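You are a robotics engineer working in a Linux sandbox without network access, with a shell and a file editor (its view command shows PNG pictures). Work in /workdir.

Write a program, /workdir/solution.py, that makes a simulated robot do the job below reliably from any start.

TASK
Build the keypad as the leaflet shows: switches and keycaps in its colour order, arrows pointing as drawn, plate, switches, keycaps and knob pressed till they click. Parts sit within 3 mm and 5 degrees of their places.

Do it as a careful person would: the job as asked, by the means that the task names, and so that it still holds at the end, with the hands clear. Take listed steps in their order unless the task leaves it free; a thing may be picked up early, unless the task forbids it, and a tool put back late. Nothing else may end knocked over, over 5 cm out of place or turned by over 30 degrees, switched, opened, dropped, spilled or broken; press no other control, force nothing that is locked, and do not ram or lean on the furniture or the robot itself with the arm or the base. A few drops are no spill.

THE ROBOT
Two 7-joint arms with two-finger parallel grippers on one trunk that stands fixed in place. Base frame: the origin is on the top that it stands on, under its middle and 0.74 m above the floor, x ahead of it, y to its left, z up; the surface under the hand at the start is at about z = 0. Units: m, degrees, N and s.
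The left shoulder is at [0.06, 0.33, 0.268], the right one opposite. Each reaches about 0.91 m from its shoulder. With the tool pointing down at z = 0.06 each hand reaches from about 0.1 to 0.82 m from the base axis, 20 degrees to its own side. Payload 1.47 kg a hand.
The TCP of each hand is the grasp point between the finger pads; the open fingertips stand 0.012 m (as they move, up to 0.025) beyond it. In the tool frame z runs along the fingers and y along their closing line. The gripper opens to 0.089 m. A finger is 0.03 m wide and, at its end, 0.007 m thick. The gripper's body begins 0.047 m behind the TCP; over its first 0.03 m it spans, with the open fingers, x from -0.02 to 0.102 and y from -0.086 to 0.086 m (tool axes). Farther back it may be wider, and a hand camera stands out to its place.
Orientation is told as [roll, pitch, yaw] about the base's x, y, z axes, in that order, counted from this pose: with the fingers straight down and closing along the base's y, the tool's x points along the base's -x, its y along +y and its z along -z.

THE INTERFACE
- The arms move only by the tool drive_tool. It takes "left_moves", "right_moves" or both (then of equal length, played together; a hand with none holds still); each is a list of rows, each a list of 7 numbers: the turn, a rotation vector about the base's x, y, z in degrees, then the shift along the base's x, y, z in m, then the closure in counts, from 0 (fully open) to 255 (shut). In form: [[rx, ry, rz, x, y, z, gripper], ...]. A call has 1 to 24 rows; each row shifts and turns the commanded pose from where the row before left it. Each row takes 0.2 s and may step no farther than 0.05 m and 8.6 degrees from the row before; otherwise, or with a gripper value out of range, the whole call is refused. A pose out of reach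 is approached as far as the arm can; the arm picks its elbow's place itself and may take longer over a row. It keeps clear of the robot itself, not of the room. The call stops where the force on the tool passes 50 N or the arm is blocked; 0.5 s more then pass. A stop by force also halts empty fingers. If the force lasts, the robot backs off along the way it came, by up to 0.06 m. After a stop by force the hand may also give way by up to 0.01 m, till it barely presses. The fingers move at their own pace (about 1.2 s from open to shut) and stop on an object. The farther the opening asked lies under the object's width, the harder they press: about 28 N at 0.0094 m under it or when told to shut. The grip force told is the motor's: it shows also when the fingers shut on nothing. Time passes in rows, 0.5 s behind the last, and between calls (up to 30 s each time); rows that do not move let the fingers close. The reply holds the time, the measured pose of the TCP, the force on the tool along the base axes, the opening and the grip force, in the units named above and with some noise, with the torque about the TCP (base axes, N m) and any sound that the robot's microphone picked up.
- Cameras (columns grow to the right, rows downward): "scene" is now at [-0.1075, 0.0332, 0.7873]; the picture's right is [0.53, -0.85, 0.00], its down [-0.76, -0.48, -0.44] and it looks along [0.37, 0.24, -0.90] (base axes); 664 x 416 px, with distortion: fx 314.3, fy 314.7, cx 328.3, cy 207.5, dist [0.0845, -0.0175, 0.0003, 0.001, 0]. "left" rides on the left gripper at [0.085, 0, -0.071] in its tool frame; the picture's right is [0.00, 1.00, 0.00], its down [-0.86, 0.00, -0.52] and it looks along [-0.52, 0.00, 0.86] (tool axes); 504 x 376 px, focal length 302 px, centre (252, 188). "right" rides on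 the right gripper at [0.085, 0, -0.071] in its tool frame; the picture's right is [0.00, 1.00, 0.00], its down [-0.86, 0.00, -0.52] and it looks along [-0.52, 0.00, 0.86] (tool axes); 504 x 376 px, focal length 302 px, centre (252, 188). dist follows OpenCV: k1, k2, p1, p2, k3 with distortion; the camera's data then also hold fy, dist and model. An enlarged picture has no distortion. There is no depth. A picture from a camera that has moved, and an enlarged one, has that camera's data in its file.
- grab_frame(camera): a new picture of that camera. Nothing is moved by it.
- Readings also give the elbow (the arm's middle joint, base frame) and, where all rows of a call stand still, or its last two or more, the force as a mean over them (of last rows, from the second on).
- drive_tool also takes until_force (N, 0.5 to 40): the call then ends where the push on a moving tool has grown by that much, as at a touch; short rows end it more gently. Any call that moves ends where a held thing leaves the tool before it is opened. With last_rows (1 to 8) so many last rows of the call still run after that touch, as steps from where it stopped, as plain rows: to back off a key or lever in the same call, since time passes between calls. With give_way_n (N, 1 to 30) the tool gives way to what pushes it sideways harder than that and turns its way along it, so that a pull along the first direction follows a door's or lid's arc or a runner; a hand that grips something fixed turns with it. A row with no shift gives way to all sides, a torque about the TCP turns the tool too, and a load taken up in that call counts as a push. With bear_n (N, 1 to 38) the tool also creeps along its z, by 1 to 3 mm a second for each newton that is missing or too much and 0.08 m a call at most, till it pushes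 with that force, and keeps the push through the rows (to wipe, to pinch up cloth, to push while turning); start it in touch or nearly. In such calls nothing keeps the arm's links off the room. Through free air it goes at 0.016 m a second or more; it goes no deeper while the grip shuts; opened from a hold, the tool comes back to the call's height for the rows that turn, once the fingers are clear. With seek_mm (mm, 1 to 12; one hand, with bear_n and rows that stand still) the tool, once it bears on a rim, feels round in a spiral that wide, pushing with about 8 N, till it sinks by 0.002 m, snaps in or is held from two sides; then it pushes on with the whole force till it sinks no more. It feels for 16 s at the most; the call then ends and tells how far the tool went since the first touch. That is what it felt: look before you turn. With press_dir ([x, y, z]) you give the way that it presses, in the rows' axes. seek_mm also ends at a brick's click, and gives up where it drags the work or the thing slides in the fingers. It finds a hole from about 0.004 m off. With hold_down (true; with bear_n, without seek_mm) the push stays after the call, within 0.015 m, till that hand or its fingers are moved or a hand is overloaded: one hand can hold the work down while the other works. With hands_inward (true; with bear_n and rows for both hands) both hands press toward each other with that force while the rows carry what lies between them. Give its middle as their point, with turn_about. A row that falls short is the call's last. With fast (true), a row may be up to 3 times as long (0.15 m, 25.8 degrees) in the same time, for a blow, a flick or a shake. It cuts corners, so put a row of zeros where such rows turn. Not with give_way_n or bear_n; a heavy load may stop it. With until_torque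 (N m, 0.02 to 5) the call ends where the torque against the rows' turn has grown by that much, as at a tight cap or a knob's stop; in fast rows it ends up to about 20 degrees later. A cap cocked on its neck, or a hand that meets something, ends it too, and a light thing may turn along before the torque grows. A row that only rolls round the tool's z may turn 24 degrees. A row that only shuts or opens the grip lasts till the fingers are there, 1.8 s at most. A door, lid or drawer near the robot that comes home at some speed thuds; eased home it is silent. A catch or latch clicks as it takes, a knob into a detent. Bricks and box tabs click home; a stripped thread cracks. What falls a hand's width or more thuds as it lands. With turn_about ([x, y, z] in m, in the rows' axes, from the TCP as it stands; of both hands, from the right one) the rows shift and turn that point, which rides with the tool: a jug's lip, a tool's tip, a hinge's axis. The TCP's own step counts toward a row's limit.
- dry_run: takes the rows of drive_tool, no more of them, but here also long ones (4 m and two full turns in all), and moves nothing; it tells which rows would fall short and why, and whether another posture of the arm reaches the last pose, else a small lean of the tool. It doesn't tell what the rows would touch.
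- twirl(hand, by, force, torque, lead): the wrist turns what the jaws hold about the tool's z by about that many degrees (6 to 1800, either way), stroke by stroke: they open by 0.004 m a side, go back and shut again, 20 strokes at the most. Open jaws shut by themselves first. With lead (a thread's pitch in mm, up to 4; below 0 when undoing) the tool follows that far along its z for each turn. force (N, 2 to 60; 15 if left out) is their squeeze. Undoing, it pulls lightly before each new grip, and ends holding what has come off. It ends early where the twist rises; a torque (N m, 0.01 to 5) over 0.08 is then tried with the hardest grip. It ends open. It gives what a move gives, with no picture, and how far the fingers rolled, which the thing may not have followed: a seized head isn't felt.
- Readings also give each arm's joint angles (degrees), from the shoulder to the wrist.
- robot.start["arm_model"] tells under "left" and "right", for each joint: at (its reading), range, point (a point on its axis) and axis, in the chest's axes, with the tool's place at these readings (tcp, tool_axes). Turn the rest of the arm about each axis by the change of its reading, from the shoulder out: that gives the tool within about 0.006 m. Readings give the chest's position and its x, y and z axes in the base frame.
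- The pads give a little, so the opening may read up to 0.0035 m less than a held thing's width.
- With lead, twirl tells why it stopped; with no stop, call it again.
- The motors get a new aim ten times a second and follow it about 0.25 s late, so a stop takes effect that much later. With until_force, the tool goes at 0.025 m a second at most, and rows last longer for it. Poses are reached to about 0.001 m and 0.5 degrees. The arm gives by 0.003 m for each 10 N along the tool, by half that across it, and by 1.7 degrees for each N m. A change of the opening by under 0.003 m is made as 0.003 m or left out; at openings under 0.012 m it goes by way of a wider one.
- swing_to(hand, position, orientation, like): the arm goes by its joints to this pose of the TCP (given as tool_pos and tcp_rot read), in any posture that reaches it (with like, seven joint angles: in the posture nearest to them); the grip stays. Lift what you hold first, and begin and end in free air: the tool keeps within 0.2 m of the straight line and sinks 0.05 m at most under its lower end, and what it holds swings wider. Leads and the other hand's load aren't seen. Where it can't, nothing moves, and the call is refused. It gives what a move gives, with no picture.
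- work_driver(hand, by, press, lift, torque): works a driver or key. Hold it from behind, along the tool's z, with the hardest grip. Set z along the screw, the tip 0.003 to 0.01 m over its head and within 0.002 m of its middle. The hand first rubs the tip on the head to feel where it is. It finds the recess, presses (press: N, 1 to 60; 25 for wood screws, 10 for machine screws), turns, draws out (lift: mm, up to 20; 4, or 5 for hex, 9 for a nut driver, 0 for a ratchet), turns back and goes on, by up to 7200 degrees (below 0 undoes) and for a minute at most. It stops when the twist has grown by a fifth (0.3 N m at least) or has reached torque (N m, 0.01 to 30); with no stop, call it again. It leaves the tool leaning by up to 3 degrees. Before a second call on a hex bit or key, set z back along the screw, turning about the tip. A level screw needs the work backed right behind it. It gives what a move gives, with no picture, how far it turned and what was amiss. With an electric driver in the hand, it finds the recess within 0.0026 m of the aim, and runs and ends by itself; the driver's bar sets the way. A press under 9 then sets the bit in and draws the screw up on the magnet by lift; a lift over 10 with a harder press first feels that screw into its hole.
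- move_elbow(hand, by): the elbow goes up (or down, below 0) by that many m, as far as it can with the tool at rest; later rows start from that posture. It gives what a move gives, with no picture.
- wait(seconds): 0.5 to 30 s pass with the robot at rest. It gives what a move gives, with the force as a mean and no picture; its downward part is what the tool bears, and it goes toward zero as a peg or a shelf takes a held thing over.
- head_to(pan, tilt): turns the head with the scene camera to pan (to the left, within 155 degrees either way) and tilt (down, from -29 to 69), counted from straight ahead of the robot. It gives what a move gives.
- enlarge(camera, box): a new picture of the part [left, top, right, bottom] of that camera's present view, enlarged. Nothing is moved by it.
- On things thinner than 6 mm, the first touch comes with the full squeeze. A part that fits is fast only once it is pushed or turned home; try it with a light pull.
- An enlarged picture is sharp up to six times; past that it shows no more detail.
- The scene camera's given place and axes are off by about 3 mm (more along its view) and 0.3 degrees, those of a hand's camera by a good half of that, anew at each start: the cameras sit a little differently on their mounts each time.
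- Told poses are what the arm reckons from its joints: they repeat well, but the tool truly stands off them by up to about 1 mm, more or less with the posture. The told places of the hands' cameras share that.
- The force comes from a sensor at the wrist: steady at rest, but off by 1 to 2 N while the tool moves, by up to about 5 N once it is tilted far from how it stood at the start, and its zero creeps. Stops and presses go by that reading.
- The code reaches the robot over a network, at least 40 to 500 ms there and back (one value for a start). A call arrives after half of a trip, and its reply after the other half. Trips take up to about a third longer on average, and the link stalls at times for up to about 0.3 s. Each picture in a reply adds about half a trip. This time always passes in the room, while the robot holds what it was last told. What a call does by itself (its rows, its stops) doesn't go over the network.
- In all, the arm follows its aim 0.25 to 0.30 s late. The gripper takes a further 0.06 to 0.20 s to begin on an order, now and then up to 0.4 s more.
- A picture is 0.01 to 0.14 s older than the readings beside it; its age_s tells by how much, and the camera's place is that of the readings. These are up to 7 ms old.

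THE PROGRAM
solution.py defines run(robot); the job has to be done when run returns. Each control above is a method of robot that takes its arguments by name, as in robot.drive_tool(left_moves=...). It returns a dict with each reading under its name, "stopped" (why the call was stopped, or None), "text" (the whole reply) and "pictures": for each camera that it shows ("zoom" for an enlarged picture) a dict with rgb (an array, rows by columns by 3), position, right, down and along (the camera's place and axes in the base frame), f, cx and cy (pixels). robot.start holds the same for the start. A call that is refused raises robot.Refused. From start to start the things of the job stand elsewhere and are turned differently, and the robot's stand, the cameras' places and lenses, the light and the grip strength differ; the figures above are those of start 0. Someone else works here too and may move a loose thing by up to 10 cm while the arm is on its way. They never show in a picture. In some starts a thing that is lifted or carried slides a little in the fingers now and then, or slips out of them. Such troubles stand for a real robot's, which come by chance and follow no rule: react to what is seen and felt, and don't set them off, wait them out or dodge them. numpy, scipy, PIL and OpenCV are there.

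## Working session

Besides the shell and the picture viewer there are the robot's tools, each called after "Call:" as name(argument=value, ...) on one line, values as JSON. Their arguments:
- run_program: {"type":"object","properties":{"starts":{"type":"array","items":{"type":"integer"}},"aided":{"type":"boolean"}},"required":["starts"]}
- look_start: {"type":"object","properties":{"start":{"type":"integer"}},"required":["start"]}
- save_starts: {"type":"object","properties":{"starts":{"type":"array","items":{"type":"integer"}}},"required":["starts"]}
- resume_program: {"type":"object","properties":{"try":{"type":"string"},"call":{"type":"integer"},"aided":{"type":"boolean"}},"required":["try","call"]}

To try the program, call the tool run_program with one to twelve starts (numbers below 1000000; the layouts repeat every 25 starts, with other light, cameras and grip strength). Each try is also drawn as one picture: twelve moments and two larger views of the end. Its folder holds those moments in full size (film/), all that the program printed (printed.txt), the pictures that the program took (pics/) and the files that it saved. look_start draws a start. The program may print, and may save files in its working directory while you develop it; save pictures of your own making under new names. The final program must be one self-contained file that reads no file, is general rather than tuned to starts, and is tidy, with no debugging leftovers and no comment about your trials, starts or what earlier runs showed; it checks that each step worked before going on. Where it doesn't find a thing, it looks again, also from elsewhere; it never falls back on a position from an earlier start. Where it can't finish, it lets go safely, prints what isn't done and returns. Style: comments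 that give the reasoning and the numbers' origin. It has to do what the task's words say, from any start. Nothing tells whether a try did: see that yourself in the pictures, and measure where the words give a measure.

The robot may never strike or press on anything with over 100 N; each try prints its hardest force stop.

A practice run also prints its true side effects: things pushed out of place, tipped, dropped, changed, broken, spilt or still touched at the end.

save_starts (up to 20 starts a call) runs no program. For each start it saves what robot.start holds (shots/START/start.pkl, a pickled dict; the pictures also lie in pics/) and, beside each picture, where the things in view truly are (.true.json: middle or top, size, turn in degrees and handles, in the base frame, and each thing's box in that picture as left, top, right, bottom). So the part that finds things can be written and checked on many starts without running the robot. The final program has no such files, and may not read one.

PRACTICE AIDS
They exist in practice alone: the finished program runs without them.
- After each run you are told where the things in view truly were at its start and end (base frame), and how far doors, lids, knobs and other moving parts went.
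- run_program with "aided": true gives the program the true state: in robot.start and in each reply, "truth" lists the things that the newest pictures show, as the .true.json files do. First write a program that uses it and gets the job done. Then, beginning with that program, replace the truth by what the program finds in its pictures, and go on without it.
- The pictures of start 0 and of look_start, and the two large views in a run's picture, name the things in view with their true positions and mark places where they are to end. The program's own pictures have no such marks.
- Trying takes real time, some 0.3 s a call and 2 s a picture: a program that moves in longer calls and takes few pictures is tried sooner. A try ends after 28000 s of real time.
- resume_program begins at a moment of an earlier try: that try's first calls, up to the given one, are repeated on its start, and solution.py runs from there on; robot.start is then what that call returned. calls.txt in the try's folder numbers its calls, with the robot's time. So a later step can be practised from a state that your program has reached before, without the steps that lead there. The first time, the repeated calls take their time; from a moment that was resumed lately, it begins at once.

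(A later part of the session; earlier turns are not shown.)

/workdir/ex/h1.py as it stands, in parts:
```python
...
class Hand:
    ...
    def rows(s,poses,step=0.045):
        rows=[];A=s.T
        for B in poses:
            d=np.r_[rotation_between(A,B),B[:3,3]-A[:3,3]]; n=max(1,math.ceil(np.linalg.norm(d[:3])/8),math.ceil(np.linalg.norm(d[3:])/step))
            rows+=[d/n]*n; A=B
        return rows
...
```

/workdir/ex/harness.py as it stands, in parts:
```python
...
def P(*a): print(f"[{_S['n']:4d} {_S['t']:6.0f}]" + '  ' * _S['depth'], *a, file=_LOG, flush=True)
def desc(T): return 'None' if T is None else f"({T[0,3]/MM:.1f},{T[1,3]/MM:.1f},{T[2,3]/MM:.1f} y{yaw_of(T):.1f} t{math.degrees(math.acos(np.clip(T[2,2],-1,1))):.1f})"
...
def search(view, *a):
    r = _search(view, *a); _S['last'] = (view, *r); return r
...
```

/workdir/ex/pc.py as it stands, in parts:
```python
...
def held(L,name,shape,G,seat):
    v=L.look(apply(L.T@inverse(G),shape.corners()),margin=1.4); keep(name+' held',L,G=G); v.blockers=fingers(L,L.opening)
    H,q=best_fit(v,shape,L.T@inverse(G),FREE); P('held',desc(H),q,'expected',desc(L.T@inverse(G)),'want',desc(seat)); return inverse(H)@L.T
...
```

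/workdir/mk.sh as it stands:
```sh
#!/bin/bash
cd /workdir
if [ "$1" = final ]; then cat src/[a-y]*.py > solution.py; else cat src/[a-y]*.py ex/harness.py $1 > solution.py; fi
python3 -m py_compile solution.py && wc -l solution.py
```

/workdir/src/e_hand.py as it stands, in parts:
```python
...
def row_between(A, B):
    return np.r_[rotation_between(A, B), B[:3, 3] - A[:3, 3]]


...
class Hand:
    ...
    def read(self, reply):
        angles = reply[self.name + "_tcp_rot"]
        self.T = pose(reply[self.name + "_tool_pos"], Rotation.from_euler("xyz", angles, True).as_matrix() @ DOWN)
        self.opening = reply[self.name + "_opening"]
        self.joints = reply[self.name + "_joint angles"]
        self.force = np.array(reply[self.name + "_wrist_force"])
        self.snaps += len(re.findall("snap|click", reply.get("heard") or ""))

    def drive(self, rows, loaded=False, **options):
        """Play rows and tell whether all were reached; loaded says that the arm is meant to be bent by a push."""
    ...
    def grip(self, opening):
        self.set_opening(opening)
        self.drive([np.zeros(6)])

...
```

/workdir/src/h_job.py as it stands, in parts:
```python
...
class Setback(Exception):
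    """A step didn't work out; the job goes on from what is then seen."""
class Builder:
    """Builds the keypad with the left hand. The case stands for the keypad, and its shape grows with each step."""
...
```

Call:
run_program(starts=[2,6,4,20,3,7,8,5])

```text
start 2: the program ran to its end; ended at 1406 s after 858 calls; force stops 0; side effects: none; picture: runs/076_start2/film.png
truly, at the start (base frame, m): keypad case middle [0.203, 0.164, 0.01], turned 5.0 degrees; keypad board middle [0.112, -0.052, 0.017], turned -121.0 degrees; switch plate middle [0.217, 0.027, 0.017], turned -96.0 degrees; red key switch middle [0.372, 0.222, 0.008], turned 153.0 degrees; blue key switch middle [0.325, 0.253, 0.008], turned -65.0 degrees; brown key switch middle [0.345, 0.421, 0.014], turned 9.0 degrees; green keycap middle [0.332, 0.33, 0.012], turned 116.0 degrees; orange keycap middle [0.058, 0.13, 0.006], turned 57.0 degrees; purple keycap middle [0.306, 0.149, 0.006], turned 79.0 degrees; teal keycap middle [0.277, 0.472, 0.006], turned 95.0 degrees; volume knob middle [0.107, 0.203, 0.008], turned -78.0 degrees; phone case pack middle [0.698, -0.034, 0.248], turned -90.0 degrees; leaflet middle [0.499, 0.188, 0.133], turned -90.0 degrees; earphone pack middle [0.687, -0.187, 0.248], turned -90.0 degrees; switch holder middle [0.248, 0.359, 0.003], turned -88.0 degrees; plate holder middle [0.217, 0.027, 0.007], turned -96.0 degrees
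truly, at the end (base frame, m): keypad case middle [0.247, 0.176, 0.01], turned 21.0 degrees; switch plate middle [0.247, 0.176, 0.019], turned 21.0 degrees; green keycap middle [0.205, 0.161, 0.033], turned 21.0 degrees; orange keycap middle [0.223, 0.167, 0.033], turned 110.0 degrees; purple keycap middle [0.241, 0.174, 0.033], turned 21.0 degrees; teal keycap middle [0.258, 0.181, 0.033], turned 21.0 degrees; volume knob middle [0.285, 0.19, 0.03], turned 171.0 degrees; clear dome middle [0.295, -0.503, 0.026], turned -90.0 degrees; leaflet middle [0.499, -0.4, 0.133], turned -90.0 degrees; camera parts holder middle [0.23, -0.545, 0.003], turned -90.0 degrees; card reader pack middle [0.689, -0.494, 0.248], turned -90.0 degrees; switch holder middle [0.248, 0.359, 0.003], turned -88.0 degrees; cable pack middle [0.692, -0.34, 0.488], turned -90.0 degrees; cable pack middle [0.704, -0.34, 0.248], turned -90.0 degrees

start 6: the program ran to its end; ended at 1359 s after 855 calls; force stops 0; side effects: none; picture: runs/076_start6/film.png
truly, at the start (base frame, m): keypad case middle [0.307, 0.144, 0.01], turned 26.0 degrees; keypad board middle [0.193, 0.291, 0.016], turned -91.0 degrees; switch plate middle [0.22, -0.01, 0.017], turned -90.0 degrees; red key switch middle [0.315, 0.238, 0.008], turned 158.0 degrees; brown key switch middle [0.307, 0.461, 0.008], turned 121.0 degrees; yellow key switch middle [0.072, 0.159, 0.008], turned -42.0 degrees; green keycap middle [0.238, 0.285, 0.012], turned 13.0 degrees; purple keycap middle [0.202, 0.186, 0.006], turned 0.0 degrees; teal keycap middle [0.117, 0.233, 0.006], turned -111.0 degrees; volume knob middle [0.093, 0.102, 0.008], turned -86.0 degrees; leaflet middle [0.5, 0.187, 0.133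], turned -88.0 degrees; phone case pack middle [0.698, -0.034, 0.248], turned -90.0 degrees; card reader pack middle [0.695, 0.12, 0.488], turned -90.0 degrees; holder pack middle [0.7, -0.034, 0.488], turned -90.0 degrees; phone case pack middle [0.703, 0.273, 0.488], turned -90.0 degrees; earphone pack middle [0.687, -0.187, 0.248], turned -90.0 degrees
truly, at the end (base frame, m): keypad case middle [0.307, 0.143, 0.01], turned 26.0 degrees; switch plate middle [0.307, 0.143, 0.019], turned 26.0 degrees; green keycap middle [0.267, 0.123, 0.033], turned 26.0 degrees; orange keycap middle [0.284, 0.131, 0.033], turned 26.0 degrees; purple keycap middle [0.301, 0.14, 0.033], turned 27.0 degrees; teal keycap middle [0.318, 0.148, 0.033], turned 26.0 degrees; volume knob middle [0.343, 0.161, 0.03], turned -82.0 degrees; clear dome middle [0.295, -0.503, 0.026], turned -90.0 degrees; leaflet middle [0.499, -0.4, 0.133], turned -90.0 degrees; camera parts holder middle [0.23, -0.545, 0.003], turned -90.0 degrees; phone case pack middle [0.703, 0.273, 0.488], turned -90.0 degrees; card reader pack middle [0.689, -0.494, 0.248], turned -90.0 degrees; leaflet middle [0.5, 0.187, 0.133], turned -88.0 degrees; cable pack middle [0.692, -0.34, 0.488], turned -90.0 degrees; cable pack middle [0.704, -0.34, 0.248], turned -90.0 degrees

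start 4: the program ran to its end; ended at 1199 s after 768 calls; force stops 0; side effects: none; picture: runs/076_start4/film.png
truly, at the start (base frame, m): keypad case middle [0.311, 0.211, 0.01], turned 51.0 degrees; keypad board middle [0.151, -0.026, 0.015], turned -162.0 degrees; switch plate middle [0.286, 0.036, 0.017], turned -96.0 degrees; red key switch middle [0.103, 0.238, 0.008], turned 94.0 degrees; blue key switch middle [0.406, 0.254, 0.008], turned 127.0 degrees; brown key switch middle [0.198, 0.266, 0.008], turned -129.0 degrees; orange keycap middle [0.408, 0.488, 0.006], turned 25.0 degrees; teal keycap middle [0.366, 0.328, 0.012], turned -63.0 degrees; volume knob middle [0.199, 0.186, 0.008], turned 11.0 degrees; phone case pack middle [0.748, 0.016, 0.248], turned -90.0 degrees; leaflet middle [0.543, 0.234, 0.133], turned -92.0 degrees; earphone pack middle [0.738, -0.137, 0.248], turned -90.0 degrees; plate holder middle [0.286, 0.036, 0.007], turned -96.0 degrees; switch holder middle [0.27, 0.387, 0.003], turned -90.0 degrees; scrap tray middle [0.31, -0.14, 0.013], turned -90.0 degrees; leaflet middle [0.549, -0.35, 0.133], turned -90.0 degrees
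truly, at the end (base frame, m): keypad case middle [0.311, 0.211, 0.01], turned 51.0 degrees; switch plate middle [0.311, 0.211, 0.019], turned 51.0 degrees; green keycap middle [0.283, 0.176, 0.033], turned 51.0 degrees; orange keycap middle [0.295, 0.191, 0.033], turned -38.0 degrees; purple keycap middle [0.307, 0.205, 0.033], turned 51.0 degrees; teal keycap middle [0.319, 0.22, 0.033], turned 51.0 degrees; volume knob middle [0.336, 0.242, 0.03], turned 52.0 degrees; clear dome middle [0.345, -0.453, 0.026], turned -90.0 degrees; leaflet middle [0.543, 0.234, 0.133], turned -92.0 degrees; camera parts holder middle [0.28, -0.495, 0.003], turned -90.0 degrees; switch holder middle [0.269, 0.391, 0.003], turned -90.0 degrees; leaflet middle [0.549, -0.35, 0.133], turned -90.0 degrees

start 20: the program ran to its end; ended at 1446 s after 809 calls; force stops 0; side effects: none; picture: runs/076_start20/film.png
truly, at the start (base frame, m): keypad case middle [0.189, 0.167, 0.01], turned -141.0 degrees; keypad board middle [0.198, 0.004, 0.019], turned 13.0 degrees; switch plate middle [0.32, -0.01, 0.017], turned -90.0 degrees; red key switch middle [0.394, 0.153, 0.008], turned 25.0 degrees; blue key switch middle [0.323, 0.466, 0.008], turned 64.0 degrees; yellow key switch middle [0.395, 0.335, 0.014], turned -156.0 degrees; green keycap middle [0.458, 0.356, 0.006], turned -177.0 degrees; purple keycap middle [0.358, 0.109, 0.006], turned 156.0 degrees; teal keycap middle [0.415, 0.242, 0.006], turned -11.0 degrees; volume knob middle [0.064, 0.07, 0.008], turned -95.0 degrees; leaflet middle [0.599, 0.17, 0.133], turned -90.0 degrees; plate holder middle [0.32, -0.01, 0.007], turned -90.0 degrees; phone case pack middle [0.798, -0.034, 0.248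], turned -90.0 degrees; switch holder middle [0.32, 0.337, 0.003], turned -90.0 degrees; scrap tray middle [0.36, -0.19, 0.013], turned -90.0 degrees; earphone pack middle [0.787, -0.187, 0.248], turned -90.0 degrees
truly, at the end (base frame, m): keypad case middle [0.191, 0.167, 0.01], turned -142.0 degrees; keypad board middle [0.191, 0.166, 0.022], turned -142.0 degrees; switch plate middle [0.191, 0.167, 0.019], turned -142.0 degrees; green keycap middle [0.226, 0.195, 0.033], turned -141.0 degrees; orange keycap middle [0.211, 0.183, 0.033], turned -142.0 degrees; purple keycap middle [0.196, 0.171, 0.033], turned -141.0 degrees; teal keycap middle [0.181, 0.159, 0.033], turned -142.0 degrees; volume knob middle [0.159, 0.141, 0.03], turned 52.0 degrees; plate holder middle [0.32, -0.01, 0.007], turned -90.0 degrees; switch holder middle [0.32, 0.337, 0.003], turned -90.0 degrees; clear dome middle [0.395, -0.503, 0.026], turned -90.0 degrees; camera parts holder middle [0.33, -0.545, 0.003], turned -90.0 degrees; leaflet middle [0.599, -0.4, 0.133], turned -90.0 degrees; new lens middle [0.25, -0.23, 0.012], turned -90.0 degrees; scrap tray middle [0.36, -0.19, 0.013], turned -90.0 degrees; leaflet middle [0.599, 0.17, 0.133], turned -90.0 degrees

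start 3: the program ran to its end; ended at 1616 s after 1074 calls; force stops 0; side effects: none; picture: runs/076_start3/film.png
truly, at the start (base frame, m): keypad case middle [0.268, 0.229, 0.01], turned -77.0 degrees; keypad board middle [0.38, 0.143, 0.014], turned 23.0 degrees; switch plate middle [0.27, 0.04, 0.017], turned -90.0 degrees; red key switch middle [0.168, 0.212, 0.008], turned -166.0 degrees; blue key switch middle [0.375, 0.363, 0.014], turned 176.0 degrees; brown key switch middle [0.073, 0.248, 0.008], turned 38.0 degrees; yellow key switch middle [0.119, 0.184, 0.008], turned 141.0 degrees; green keycap middle [0.394, 0.4, 0.008], turned 15.0 degrees; orange keycap middle [0.401, 0.282, 0.006], turned 88.0 degrees; volume knob middle [0.151, 0.258, 0.008], turned -22.0 degrees; phone case pack middle [0.748, 0.016, 0.248], turned -90.0 degrees; leaflet middle [0.551, 0.23, 0.133], turned -91.0 degrees; earphone pack middle [0.738, -0.137, 0.248], turned -90.0 degrees; switch holder middle [0.272, 0.384, 0.003], turned -91.0 degrees; plate holder middle [0.27, 0.04, 0.007], turned -90.0 degrees; scrap tray middle [0.31, -0.14, 0.013], turned -90.0 degrees
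truly, at the end (base frame, m): keypad case middle [0.291, 0.223, 0.01], turned -77.0 degrees; switch plate middle [0.291, 0.223, 0.019], turned -77.0 degrees; green keycap middle [0.281, 0.267, 0.033], turned -77.0 degrees; orange keycap middle [0.285, 0.248, 0.033], turned 103.0 degrees; purple keycap middle [0.289, 0.23, 0.033], turned -77.0 degrees; teal keycap middle [0.294, 0.211, 0.033], turned -78.0 degrees; volume knob middle [0.3, 0.183, 0.03], turned -126.0 degrees; plate holder middle [0.27, 0.04, 0.007], turned -90.0 degrees; leaflet middle [0.551, 0.23, 0.133], turned -91.0 degrees; clear dome middle [0.345, -0.453, 0.026], turned -90.0 degrees; camera parts holder middle [0.28, -0.495, 0.003], turned -90.0 degrees; scrap tray middle [0.31, -0.14, 0.013], turned -90.0 degrees; leaflet middle [0.549, -0.35, 0.133], turned -90.0 degrees; new lens middle [0.2, -0.18, 0.012], turned -90.0 degrees

start 7: the program ran to its end; ended at 1470 s after 835 calls; force stops 0; side effects: none; picture: runs/076_start7/film.png
truly, at the start (base frame, m): keypad case middle [0.29, 0.224, 0.01], turned -85.0 degrees; keypad board middle [0.218, -0.041, 0.015], turned 92.0 degrees; switch plate middle [0.308, 0.042, 0.017], turned -97.0 degrees; red key switch middle [0.353, 0.231, 0.008], turned 94.0 degrees; blue key switch middle [0.396, 0.259, 0.008], turned 69.0 degrees; brown key switch middle [0.288, 0.433, 0.014], turned -118.0 degrees; yellow key switch middle [0.211, 0.267, 0.008], turned -152.0 degrees; green keycap middle [0.129, 0.252, 0.006], turned -30.0 degrees; purple keycap middle [0.105, 0.09, 0.006], turned 162.0 degrees; teal keycap middle [0.402, 0.194, 0.006], turned 91.0 degrees; volume knob middle [0.146, 0.116, 0.008],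 turned 115.0 degrees; plate holder middle [0.308, 0.042, 0.007], turned -97.0 degrees; leaflet middle [0.54, 0.226, 0.133], turned -90.0 degrees; switch holder middle [0.26, 0.411, 0.003], turned -76.0 degrees; scrap tray middle [0.31, -0.14, 0.013], turned -90.0 degrees; phone case pack middle [0.748, 0.016, 0.248], turned -90.0 degrees
truly, at the end (base frame, m): keypad case middle [0.291, 0.225, 0.01], turned -85.0 degrees; switch plate middle [0.291, 0.225, 0.019], turned -85.0 degrees; green keycap middle [0.287, 0.269, 0.033], turned -85.0 degrees; orange keycap middle [0.289, 0.25, 0.033], turned 5.0 degrees; purple keycap middle [0.29, 0.231, 0.033], turned -85.0 degrees; teal keycap middle [0.292, 0.212, 0.033], turned -85.0 degrees; volume knob middle [0.293, 0.185, 0.03], turned -31.0 degrees; clear dome middle [0.345, -0.453, 0.026], turned -90.0 degrees; camera parts holder middle [0.28, -0.495, 0.003], turned -90.0 degrees; switch holder middle [0.26, 0.411, 0.003], turned -76.0 degrees; leaflet middle [0.549, -0.35, 0.133], turned -90.0 degrees; leaflet middle [0.54, 0.226, 0.133], turned -90.0 degrees

start 8: the program ran to its end; ended at 1496 s after 859 calls; force stops 0; side effects: none; picture: runs/076_start8/film.png
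truly, at the start (base frame, m): keypad case middle [0.359, 0.181, 0.01], turned -159.0 degrees; keypad board middle [0.238, 0.153, 0.01], turned -67.0 degrees; switch plate middle [0.328, 0.018, 0.017], turned -87.0 degrees; red key switch middle [0.185, -0.02, 0.008], turned 98.0 degrees; green keycap middle [0.122, 0.256, 0.006], turned -96.0 degrees; orange keycap middle [0.412, 0.304, 0.01], turned 21.0 degrees; purple keycap middle [0.2, 0.241, 0.006], turned -95.0 degrees; teal keycap middle [0.404, 0.375, 0.012], turned -106.0 degrees; volume knob middle [0.172, 0.06, 0.008], turned -92.0 degrees; leaflet middle [0.567, 0.134, 0.133], turned -90.0 degrees; plate holder middle [0.328, 0.018, 0.007], turned -87.0 degrees; switch holder middle [0.301, 0.375, 0.003], turned -93.0 degrees; phone case pack middle [0.798, -0.034, 0.248], turned -90.0 degrees; scrap tray middle [0.36, -0.19, 0.013], turned -90.0 degrees; earphone pack middle [0.787, -0.187, 0.248], turned -90.0 degrees; holder pack middle [0.8, -0.034, 0.488], turned -90.0 degrees
truly, at the end (base frame, m): keypad case middle [0.36, 0.181, 0.01], turned -159.0 degrees; switch plate middle [0.36, 0.181, 0.019], turned -159.0 degrees; green keycap middle [0.402, 0.197, 0.033], turned -159.0 degrees; orange keycap middle [0.384, 0.19, 0.033], turned 110.0 degrees; purple keycap middle [0.366, 0.183, 0.033], turned -159.0 degrees; teal keycap middle [0.349, 0.176, 0.033], turned -159.0 degrees; volume knob middle [0.322, 0.166, 0.03], turned -24.0 degrees; switch holder middle [0.301, 0.375, 0.003], turned -93.0 degrees; clear dome middle [0.395, -0.503, 0.026], turned -90.0 degrees; camera parts holder middle [0.33, -0.545, 0.003], turned -90.0 degrees; leaflet middle [0.599, -0.4, 0.133], turned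 -90.0 degrees; leaflet middle [0.567, 0.134, 0.133], turned -90.0 degrees; new lens middle [0.25, -0.23, 0.012], turned -90.0 degrees

start 5: the program ran to its end; ended at 1416 s after 914 calls; force stops 0; side effects: none; picture: runs/076_start5/film.png
truly, at the start (base frame, m): keypad case middle [0.298, 0.159, 0.01], turned 1.0 degrees; keypad board middle [0.15, -0.001, 0.019], turned -64.0 degrees; switch plate middle [0.261, -0.026, 0.017], turned -83.0 degrees; red key switch middle [0.325, 0.224, 0.014], turned 169.0 degrees; blue key switch middle [0.419, 0.21, 0.008], turned 121.0 degrees; brown key switch middle [0.284, 0.278, 0.014], turned -179.0 degrees; yellow key switch middle [0.204, 0.101, 0.008], turned -56.0 degrees; green keycap middle [0.059, 0.243, 0.006], turned 120.0 degrees; orange keycap middle [0.197, 0.17, 0.006], turned 134.0 degrees; purple keycap middle [0.387, 0.102, 0.006], turned 172.0 degrees; volume knob middle [0.442, -0.125, 0.008], turned -58.0 degrees; leaflet middle [0.55, 0.124, 0.133], turned -90.0 degrees; phone case pack middle [0.748, -0.084, 0.248], turned -90.0 degrees; plate holder middle [0.261, -0.026, 0.007], turned -83.0 degrees; earphone pack middle [0.737, -0.237, 0.248], turned -90.0 degrees; switch holder middle [0.27, 0.287, 0.003], turned -90.0 degrees
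truly, at the end (base frame, m): keypad case middle [0.298, 0.159, 0.01], turned 1.0 degrees; switch plate middle [0.298, 0.159, 0.019], turned 1.0 degrees; yellow key switch middle [0.31, 0.159, 0.024], turned -89.0 degrees; green keycap middle [0.253, 0.158, 0.033], turned 1.0 degrees; orange keycap middle [0.272, 0.159, 0.033], turned -89.0 degrees; purple keycap middle [0.291, 0.159, 0.033], turned 1.0 degrees; teal keycap middle [0.31, 0.159, 0.033], turned 1.0 degrees; volume knob middle [0.338, 0.16, 0.03], turned 45.0 degrees; clear dome middle [0.345, -0.553, 0.026], turned -90.0 degrees; camera parts holder middle [0.28, -0.595, 0.003], turned -90.0 degrees; leaflet middle [0.549, -0.45, 0.133], turned -90.0 degrees; new lens middle [0.2, -0.28, 0.012], turned -90.0 degrees; scrap tray middle [0.31, -0.24, 0.013], turned -90.0 degrees; switch holder middle [0.27, 0.287, 0.003], turned -90.0 degrees
```

```bash
cd /workdir; for d in runs/076_start*; do echo "== $d snaps $(grep -c 'HEARD snap' $d/log.txt) drops $(grep -c CHAOS $d/log.txt) printed: $(cat $d/printed.txt)"; grep SETBACK $d/log.txt | sed 's/.*SETBACK //' | sort | uniq -c | tr '\n' ';' | sed 's/  */ /g'; echo; grep -e "blocked" -e "out of reach" -e REFUSED -e Traceback -e "HEARD [^s]" $d/log.txt | cut -c1-160 | head -8; done
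```

```text
== runs/076_start2 snaps 10 drops 9 printed: 
 9 the chaos; 1 the teal keycap has moved;
== runs/076_start20 snaps 10 drops 9 printed: 
 1 the board has moved; 9 the chaos;
== runs/076_start3 snaps 10 drops 8 printed: 
 1 the arm was stopped on its way; 8 the chaos; 1 the fingers don't get down to the teal keycap;
== runs/076_start4 snaps 10 drops 6 printed: 
 1 the board has moved; 6 the chaos;
== runs/076_start5 snaps 10 drops 7 printed: 
 2 the arm was stopped on its way; 1 the blue switch has slid in the fingers; 1 the board has moved; 7 the chaos; 2 the fingers don't get down to the plate; 1 the green keycap has slid in the fingers;
== runs/076_start6 snaps 10 drops 10 printed: 
 10 the chaos;
== runs/076_start7 snaps 10 drops 9 printed: 
 9 the chaos;
== runs/076_start8 snaps 10 drops 9 printed: 
 9 the chaos;
```

```bash
cd /workdir && for s in 5 3; do grep -n -B9 -A3 "don't get down" runs/076_start$s/log.txt | grep -v -e straighten -e "None \[" | cut -c1-190; echo ------; done; grep -B12 "shift case" runs/076_start3/log.txt | cut -c1-160 | tail -24
```

```text
107-[ 192    318]   survey [1]
108-[ 206    336]     see plate (287.3,38.5,6.2 y-53.4 t0.7) q=1.00 OK (287.4,38.4,6.0 y-53.4 t0.0)
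109-[ 206    336]   check_board
110-[ 210    349]     see case (298.4,159.1,0.2 y0.7 t0.0) q=0.87 OK (298.5,159.1,0.0 y0.7 t0.0)
111-[ 211    349]     seated True board (-0.7,-0.2,0.0 y-0.3 t0.0) q=0.91
112-[ 211    349]   take plate [12]
113-[ 215    355]     see plate (287.6,38.2,6.0 y-53.3 t0.1) q=0.95 OK (287.6,38.2,6.0 y-53.3 t0.0)
114-[ 217    357]     grasp G(fine=True askew=0 c=2.1 (0.0,0.0,23.9 y0.0 t180.0)) world (287.6,38.2,29.9 y0.0 t180.0) j [39.8, -2.8, 12.3, 148.7, 1.0, 34.0, -1.9]
115-[ 218    361]     stopped: stopped in row 19 (left hand): the force on the tool changed by as muc [0.2879, 0.0389, 0.0348] [-1.0, 0.4, 0.2]
116:[ 218    361]     SETBACK the fingers don't get down to the plate
117-[ 219    363] attempt plate
120-[ 219    363]   check_board
121-[ 223    366]     see case (297.5,159.3,0.4 y0.7 t0.1) q=0.94 OK (297.2,159.3,0.0 y0.7 t0.0)
122-[ 224    366]     seated True board (0.1,-0.2,0.0 y-0.2 t0.0) q=0.84
123-[ 224    366]   take plate [12]
124-[ 228    371]     see plate (287.5,38.0,6.1 y-53.3 t0.2) q=0.97 OK (287.5,38.1,6.0 y-53.3 t0.0)
125-[ 230    373]     grasp G(fine=True askew=0 c=3.5 (20.0,0.0,23.9 y0.0 t180.0)) world (299.4,22.0,29.9 y0.0 t180.0) j [37.6, 0.8, 14.5, 144.7, -0.4, 34.5, -1.2]
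126-[ 231    377]     stopped: stopped in row 19 (left hand): the force on the tool changed by as muc [0.2998, 0.0219, 0.0346] [-0.8, 0.1, 0.9]
127:[ 231    377]     SETBACK the fingers don't get down to the plate
128-[ 232    379] attempt plate
------
561-[ 874   1313]     stopped: stopped in row 20 (left hand): the force on the tool changed by as muc [0.341, 0.3059, 0.0304] [-1.0, -0.4, 0.3]
562-[ 876   1316]   -> False 
563-[ 876   1316] attempt teal keycap
566-[ 876   1316]   take teal keycap [4]
567-[ 880   1320]     see teal keycap (344.7,292.7,-0.1 y21.7 t0.3) q=0.96 OK (344.8,292.7,0.0 y21.7 t0.0)
568-[ 882   1322]     grasp G(fine=True askew=0 c=0.0 (6.5,0.0,26.3 y0.0 t180.0)) world (350.8,295.1,26.3 y0.0 t180.0) j [-30.8, -21.4, 42.5, 163.0, 25.0, 35.7, 10.7]
569-[ 883   1327]     stopped: stopped in row 19 (left hand): the force on the tool changed by as muc [0.3513, 0.2945, 0.0308] [0.0, 0.2, -0.2]
570:[ 883   1327]     SETBACK the fingers don't get down to the teal keycap
571-[ 884   1328] attempt teal keycap
------
[ 598    887]     gripped 18.0
[ 599    890]     CHAOS dropped green keycap (423.6,381.2,71.5 y-104.4 t179.9)
[ 599    890]     SETBACK the chaos
[ 601    892] attempt green keycap
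[ 601    892]   straighten_arm
[ 601    892]     -> None [-32.5, 20.9, 30.5, 115.9, 165.5, -47.0, -7.9]
[ 601    892]   survey [1]
[ 606    895]     DRY 24 left hand would fall short row 17, 18, 19, 20, 21, 22, 23, 24 (row 17: joint 6, 7 at its end (1 is at the shoulder); short by 0.001 m a
[ 607    895]     DRY 24 left hand would fall short row 18, 19, 20, 21, 22, 23, 24 (row 18: joint 6, 7 at its end (1 is at the shoulder); short by 0.001 m and 3
[ 608    895]     DRY 24 left hand would fall short row 16, 17, 18, 19, 20, 21, 22, 23, 24 (row 16: joint 6, 7 at its end (1 is at the shoulder); short by 0.001
[ 616    912]     see case (267.3,226.3,2.0 y-76.8 t3.8) q=0.85 OK (267.4,226.9,3.4 y-76.8 t3.8)
[ 617    912]     see green keycap (409.9,393.2,10.9 y-179.4 t178.3) q=0.92 OK (409.9,393.2,11.2 y-179.4 t178.3)
[ 617    912]   shift case
```

```bash
cd /workdir && cat > j5.py <<'E'
import glob,re
n=0; rows=[]
for f in sorted(glob.glob('runs/0[6-9]*_start*/log.txt')):
    L=open(f,errors='ignore').read().split('\n')
    for i,l in enumerate(L):
        if l.endswith('straighten_arm'):
            k=next((k for k in range(i+1,min(i+14,len(L))) if re.search(r'\]     -> None \[',L[k])),None)
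            if k is None: continue
            j=eval(L[k][L[k].index('None')+5:]); n+=1
            if abs(j[4])>90:
                end=next((m for m in range(k+1,len(L)) if re.search(r'\] attempt',L[m])),len(L))
                blk=L[k+1:end]
                rows.append((f[5:18],L[k][:6],[round(x) for x in j],sum('DRY' in x for x in blk),[x.split('SETBACK')[1] for x in blk if 'SETBACK' in x], blk[0].split(']')[1].strip()[:20]))
print(n,len(rows))
for r in rows: print(*r)
E
python3 j5.py
```

```text
759 3
067_start70/l [ 533  [22, -13, 24, 169, -92, 33, 147] 0 [] take green keycap [4
076_start3/lo [ 601  [-32, 21, 30, 116, 166, -47, -8] 3 [] survey [1
076_start7/lo [ 537  [9, -23, 30, 176, -97, 25, 148] 0 [] take green keycap [4
```

```bash
cd /workdir && for s in 2 6 4 20 3 7 8; do echo "== $s"; awk '/attempt plate/{p=1} /attempt red/{p=0} p' runs/076_start$s/log.txt | grep -e CHAOS -e "see plate" -e put_aside -e "grasp G" -e shift -e SETBACK | sed -e 's/  */ /g' -e 's/ OK (.*//' -e 's/ j \[.*//' -e 's/^\[ *\([0-9]*\) *[0-9]*\]/\1/' -e 's/askew.*world//' | cut -c1-80 | tr '\n' ';'; echo; done
```

```text
== 2
138 see plate (216.1,26.5,13.6 y-96.4 t0.1) q=0.94;140 grasp G(fine=True  (216.1,26.5,34.7 y0.0 t180.0);143 CHAOS dropped plate (215.7,27.0,79.3 y136.9 t179.8);143 SETBACK the chaos;160 see plate (216.5,26.4,13.9 y-96.2 t2.2) q=0.89;169 see plate (215.9,26.5,13.6 y-96.4 t0.1) q=0.94;171 grasp G(fine=True  (215.9,26.5,34.7 y0.0 t180.0);
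== 6
137 see plate (219.5,-10.5,13.7 y-90.3 t0.3) q=0.94;139 grasp G(fine=True  (219.5,-10.5,34.8 y0.0 t180.0);142 CHAOS dropped plate (219.8,-10.1,79.0 y-90.3 t179.7);142 SETBACK the chaos;159 see plate (220.2,-10.9,14.8 y-89.7 t1.6) q=0.90;168 see plate (219.7,-10.9,13.9 y-89.7 t0.3) q=0.93;170 grasp G(fine=True  (219.7,-10.9,35.0 y0.0 t180.0);
== 4
155 see plate (285.6,36.0,13.8 y-96.1 t0.2) q=0.94;157 grasp G(fine=True  (285.6,36.0,34.9 y0.0 t180.0);
== 20
138 see plate (320.7,-11.0,14.4 y-90.0 t0.3) q=0.95;140 grasp G(fine=True  (320.6,-11.0,35.5 y0.0 t180.0);143 CHAOS dropped plate (320.6,-11.3,80.3 y89.7 t179.9);143 SETBACK the chaos;160 see plate (322.4,-10.9,15.6 y-89.9 t0.6) q=0.99;169 see plate (322.0,-11.1,14.6 y-89.9 t0.1) q=0.95;171 grasp G(fine=True  (322.0,-11.1,35.7 y0.0 t180.0);
== 3
83 see plate (269.1,40.2,13.7 y-90.1 t0.1) q=0.95;85 grasp G(fine=True  (269.1,40.2,34.8 y0.0 t180.0);88 CHAOS dropped plate (269.2,40.2,79.7 y-90.1 t179.7);88 SETBACK the chaos;105 see plate (269.3,40.8,14.2 y-90.6 t0.7) q=0.98;114 see plate (269.2,40.8,13.7 y-90.6 t0.1) q=0.95;116 grasp G(fine=True  (269.2,40.8,34.7 y0.0 t180.0);
== 7
105 see plate (308.8,42.3,14.4 y-96.7 t0.1) q=0.95;107 grasp G(fine=True  (308.8,42.3,35.5 y0.0 t180.0);110 CHAOS dropped plate (309.2,42.0,80.8 y-149.7 t179.8);110 SETBACK the chaos;129 see plate (306.8,42.2,15.7 y-97.5 t0.1) q=0.98;138 see plate (306.4,41.7,14.5 y-97.5 t0.2) q=0.95;140 grasp G(fine=True  (306.4,41.7,35.6 y0.0 t180.0);
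== 8
105 see plate (327.3,17.2,13.8 y-87.8 t0.2) q=0.95;107 grasp G(fine=True  (327.3,17.2,34.9 y0.0 t180.0);110 CHAOS dropped plate (327.0,17.4,80.0 y-34.6 t179.8);110 SETBACK the chaos;127 see plate (327.0,17.6,14.5 y-88.6 t0.5) q=0.99;136 see plate (327.3,17.1,13.4 y-88.5 t0.2) q=0.95;138 grasp G(fine=True  (327.3,17.0,34.5 y0.0 t180.0);
```

```bash
cd /workdir && cat > ex/chaos2.py <<'E'


# ===== practice only: the plate is dropped late on its way to the keypad =====
import random
_C = dict(rng=None, left={'plate': 2, 'board': 0}, inside=False)
_ins = Builder.insert
def _ins2(self):
    _C['inside'] = True
    try: return _ins(self)
    finally: _C['inside'] = False
Builder.insert = _ins2
_follow = Builder.follow
def _cf(self, poses, **o):
    hand = self.hand
    if _C['rng'] is None: _C['rng'] = random.Random(int(hand.robot.start['left_tool_pos'][0] * 1e5) + 7)
    rng = _C['rng']
    if _C['inside'] and self.held and _C['left'].get(self.held[0].name) and len(poses) > 2:
        _C['left'][self.held[0].name] -= 1
        rows = []
        for A, B in zip((hand.aim, *poses), poses):
            row = row_between(A, B); c = max(1, math.ceil(np.linalg.norm(row[:3]) / 8), math.ceil(np.linalg.norm(row[3:]) / o.get('step', .012)))
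            rows += [row / c] * c
        k = max(1, round(len(rows) * rng.uniform(0.55, 1.0)))
        hand.drive(rows[:k]); hand.grip(hand.opening + 0.01); hand.counts = 255
        P('CHAOS dropped', self.held[0].name, desc(hand.T))
        raise Setback('the chaos')
    _follow(self, poses, **o)
Builder.follow = _cf
_rem = Builder.remaining; _first = [1]
Builder.remaining = lambda self: _rem(self)[:2] if _first and _first.pop() else _rem(self)
E
./mk.sh ex/chaos2.py
```

```text
2191 solution.py
```

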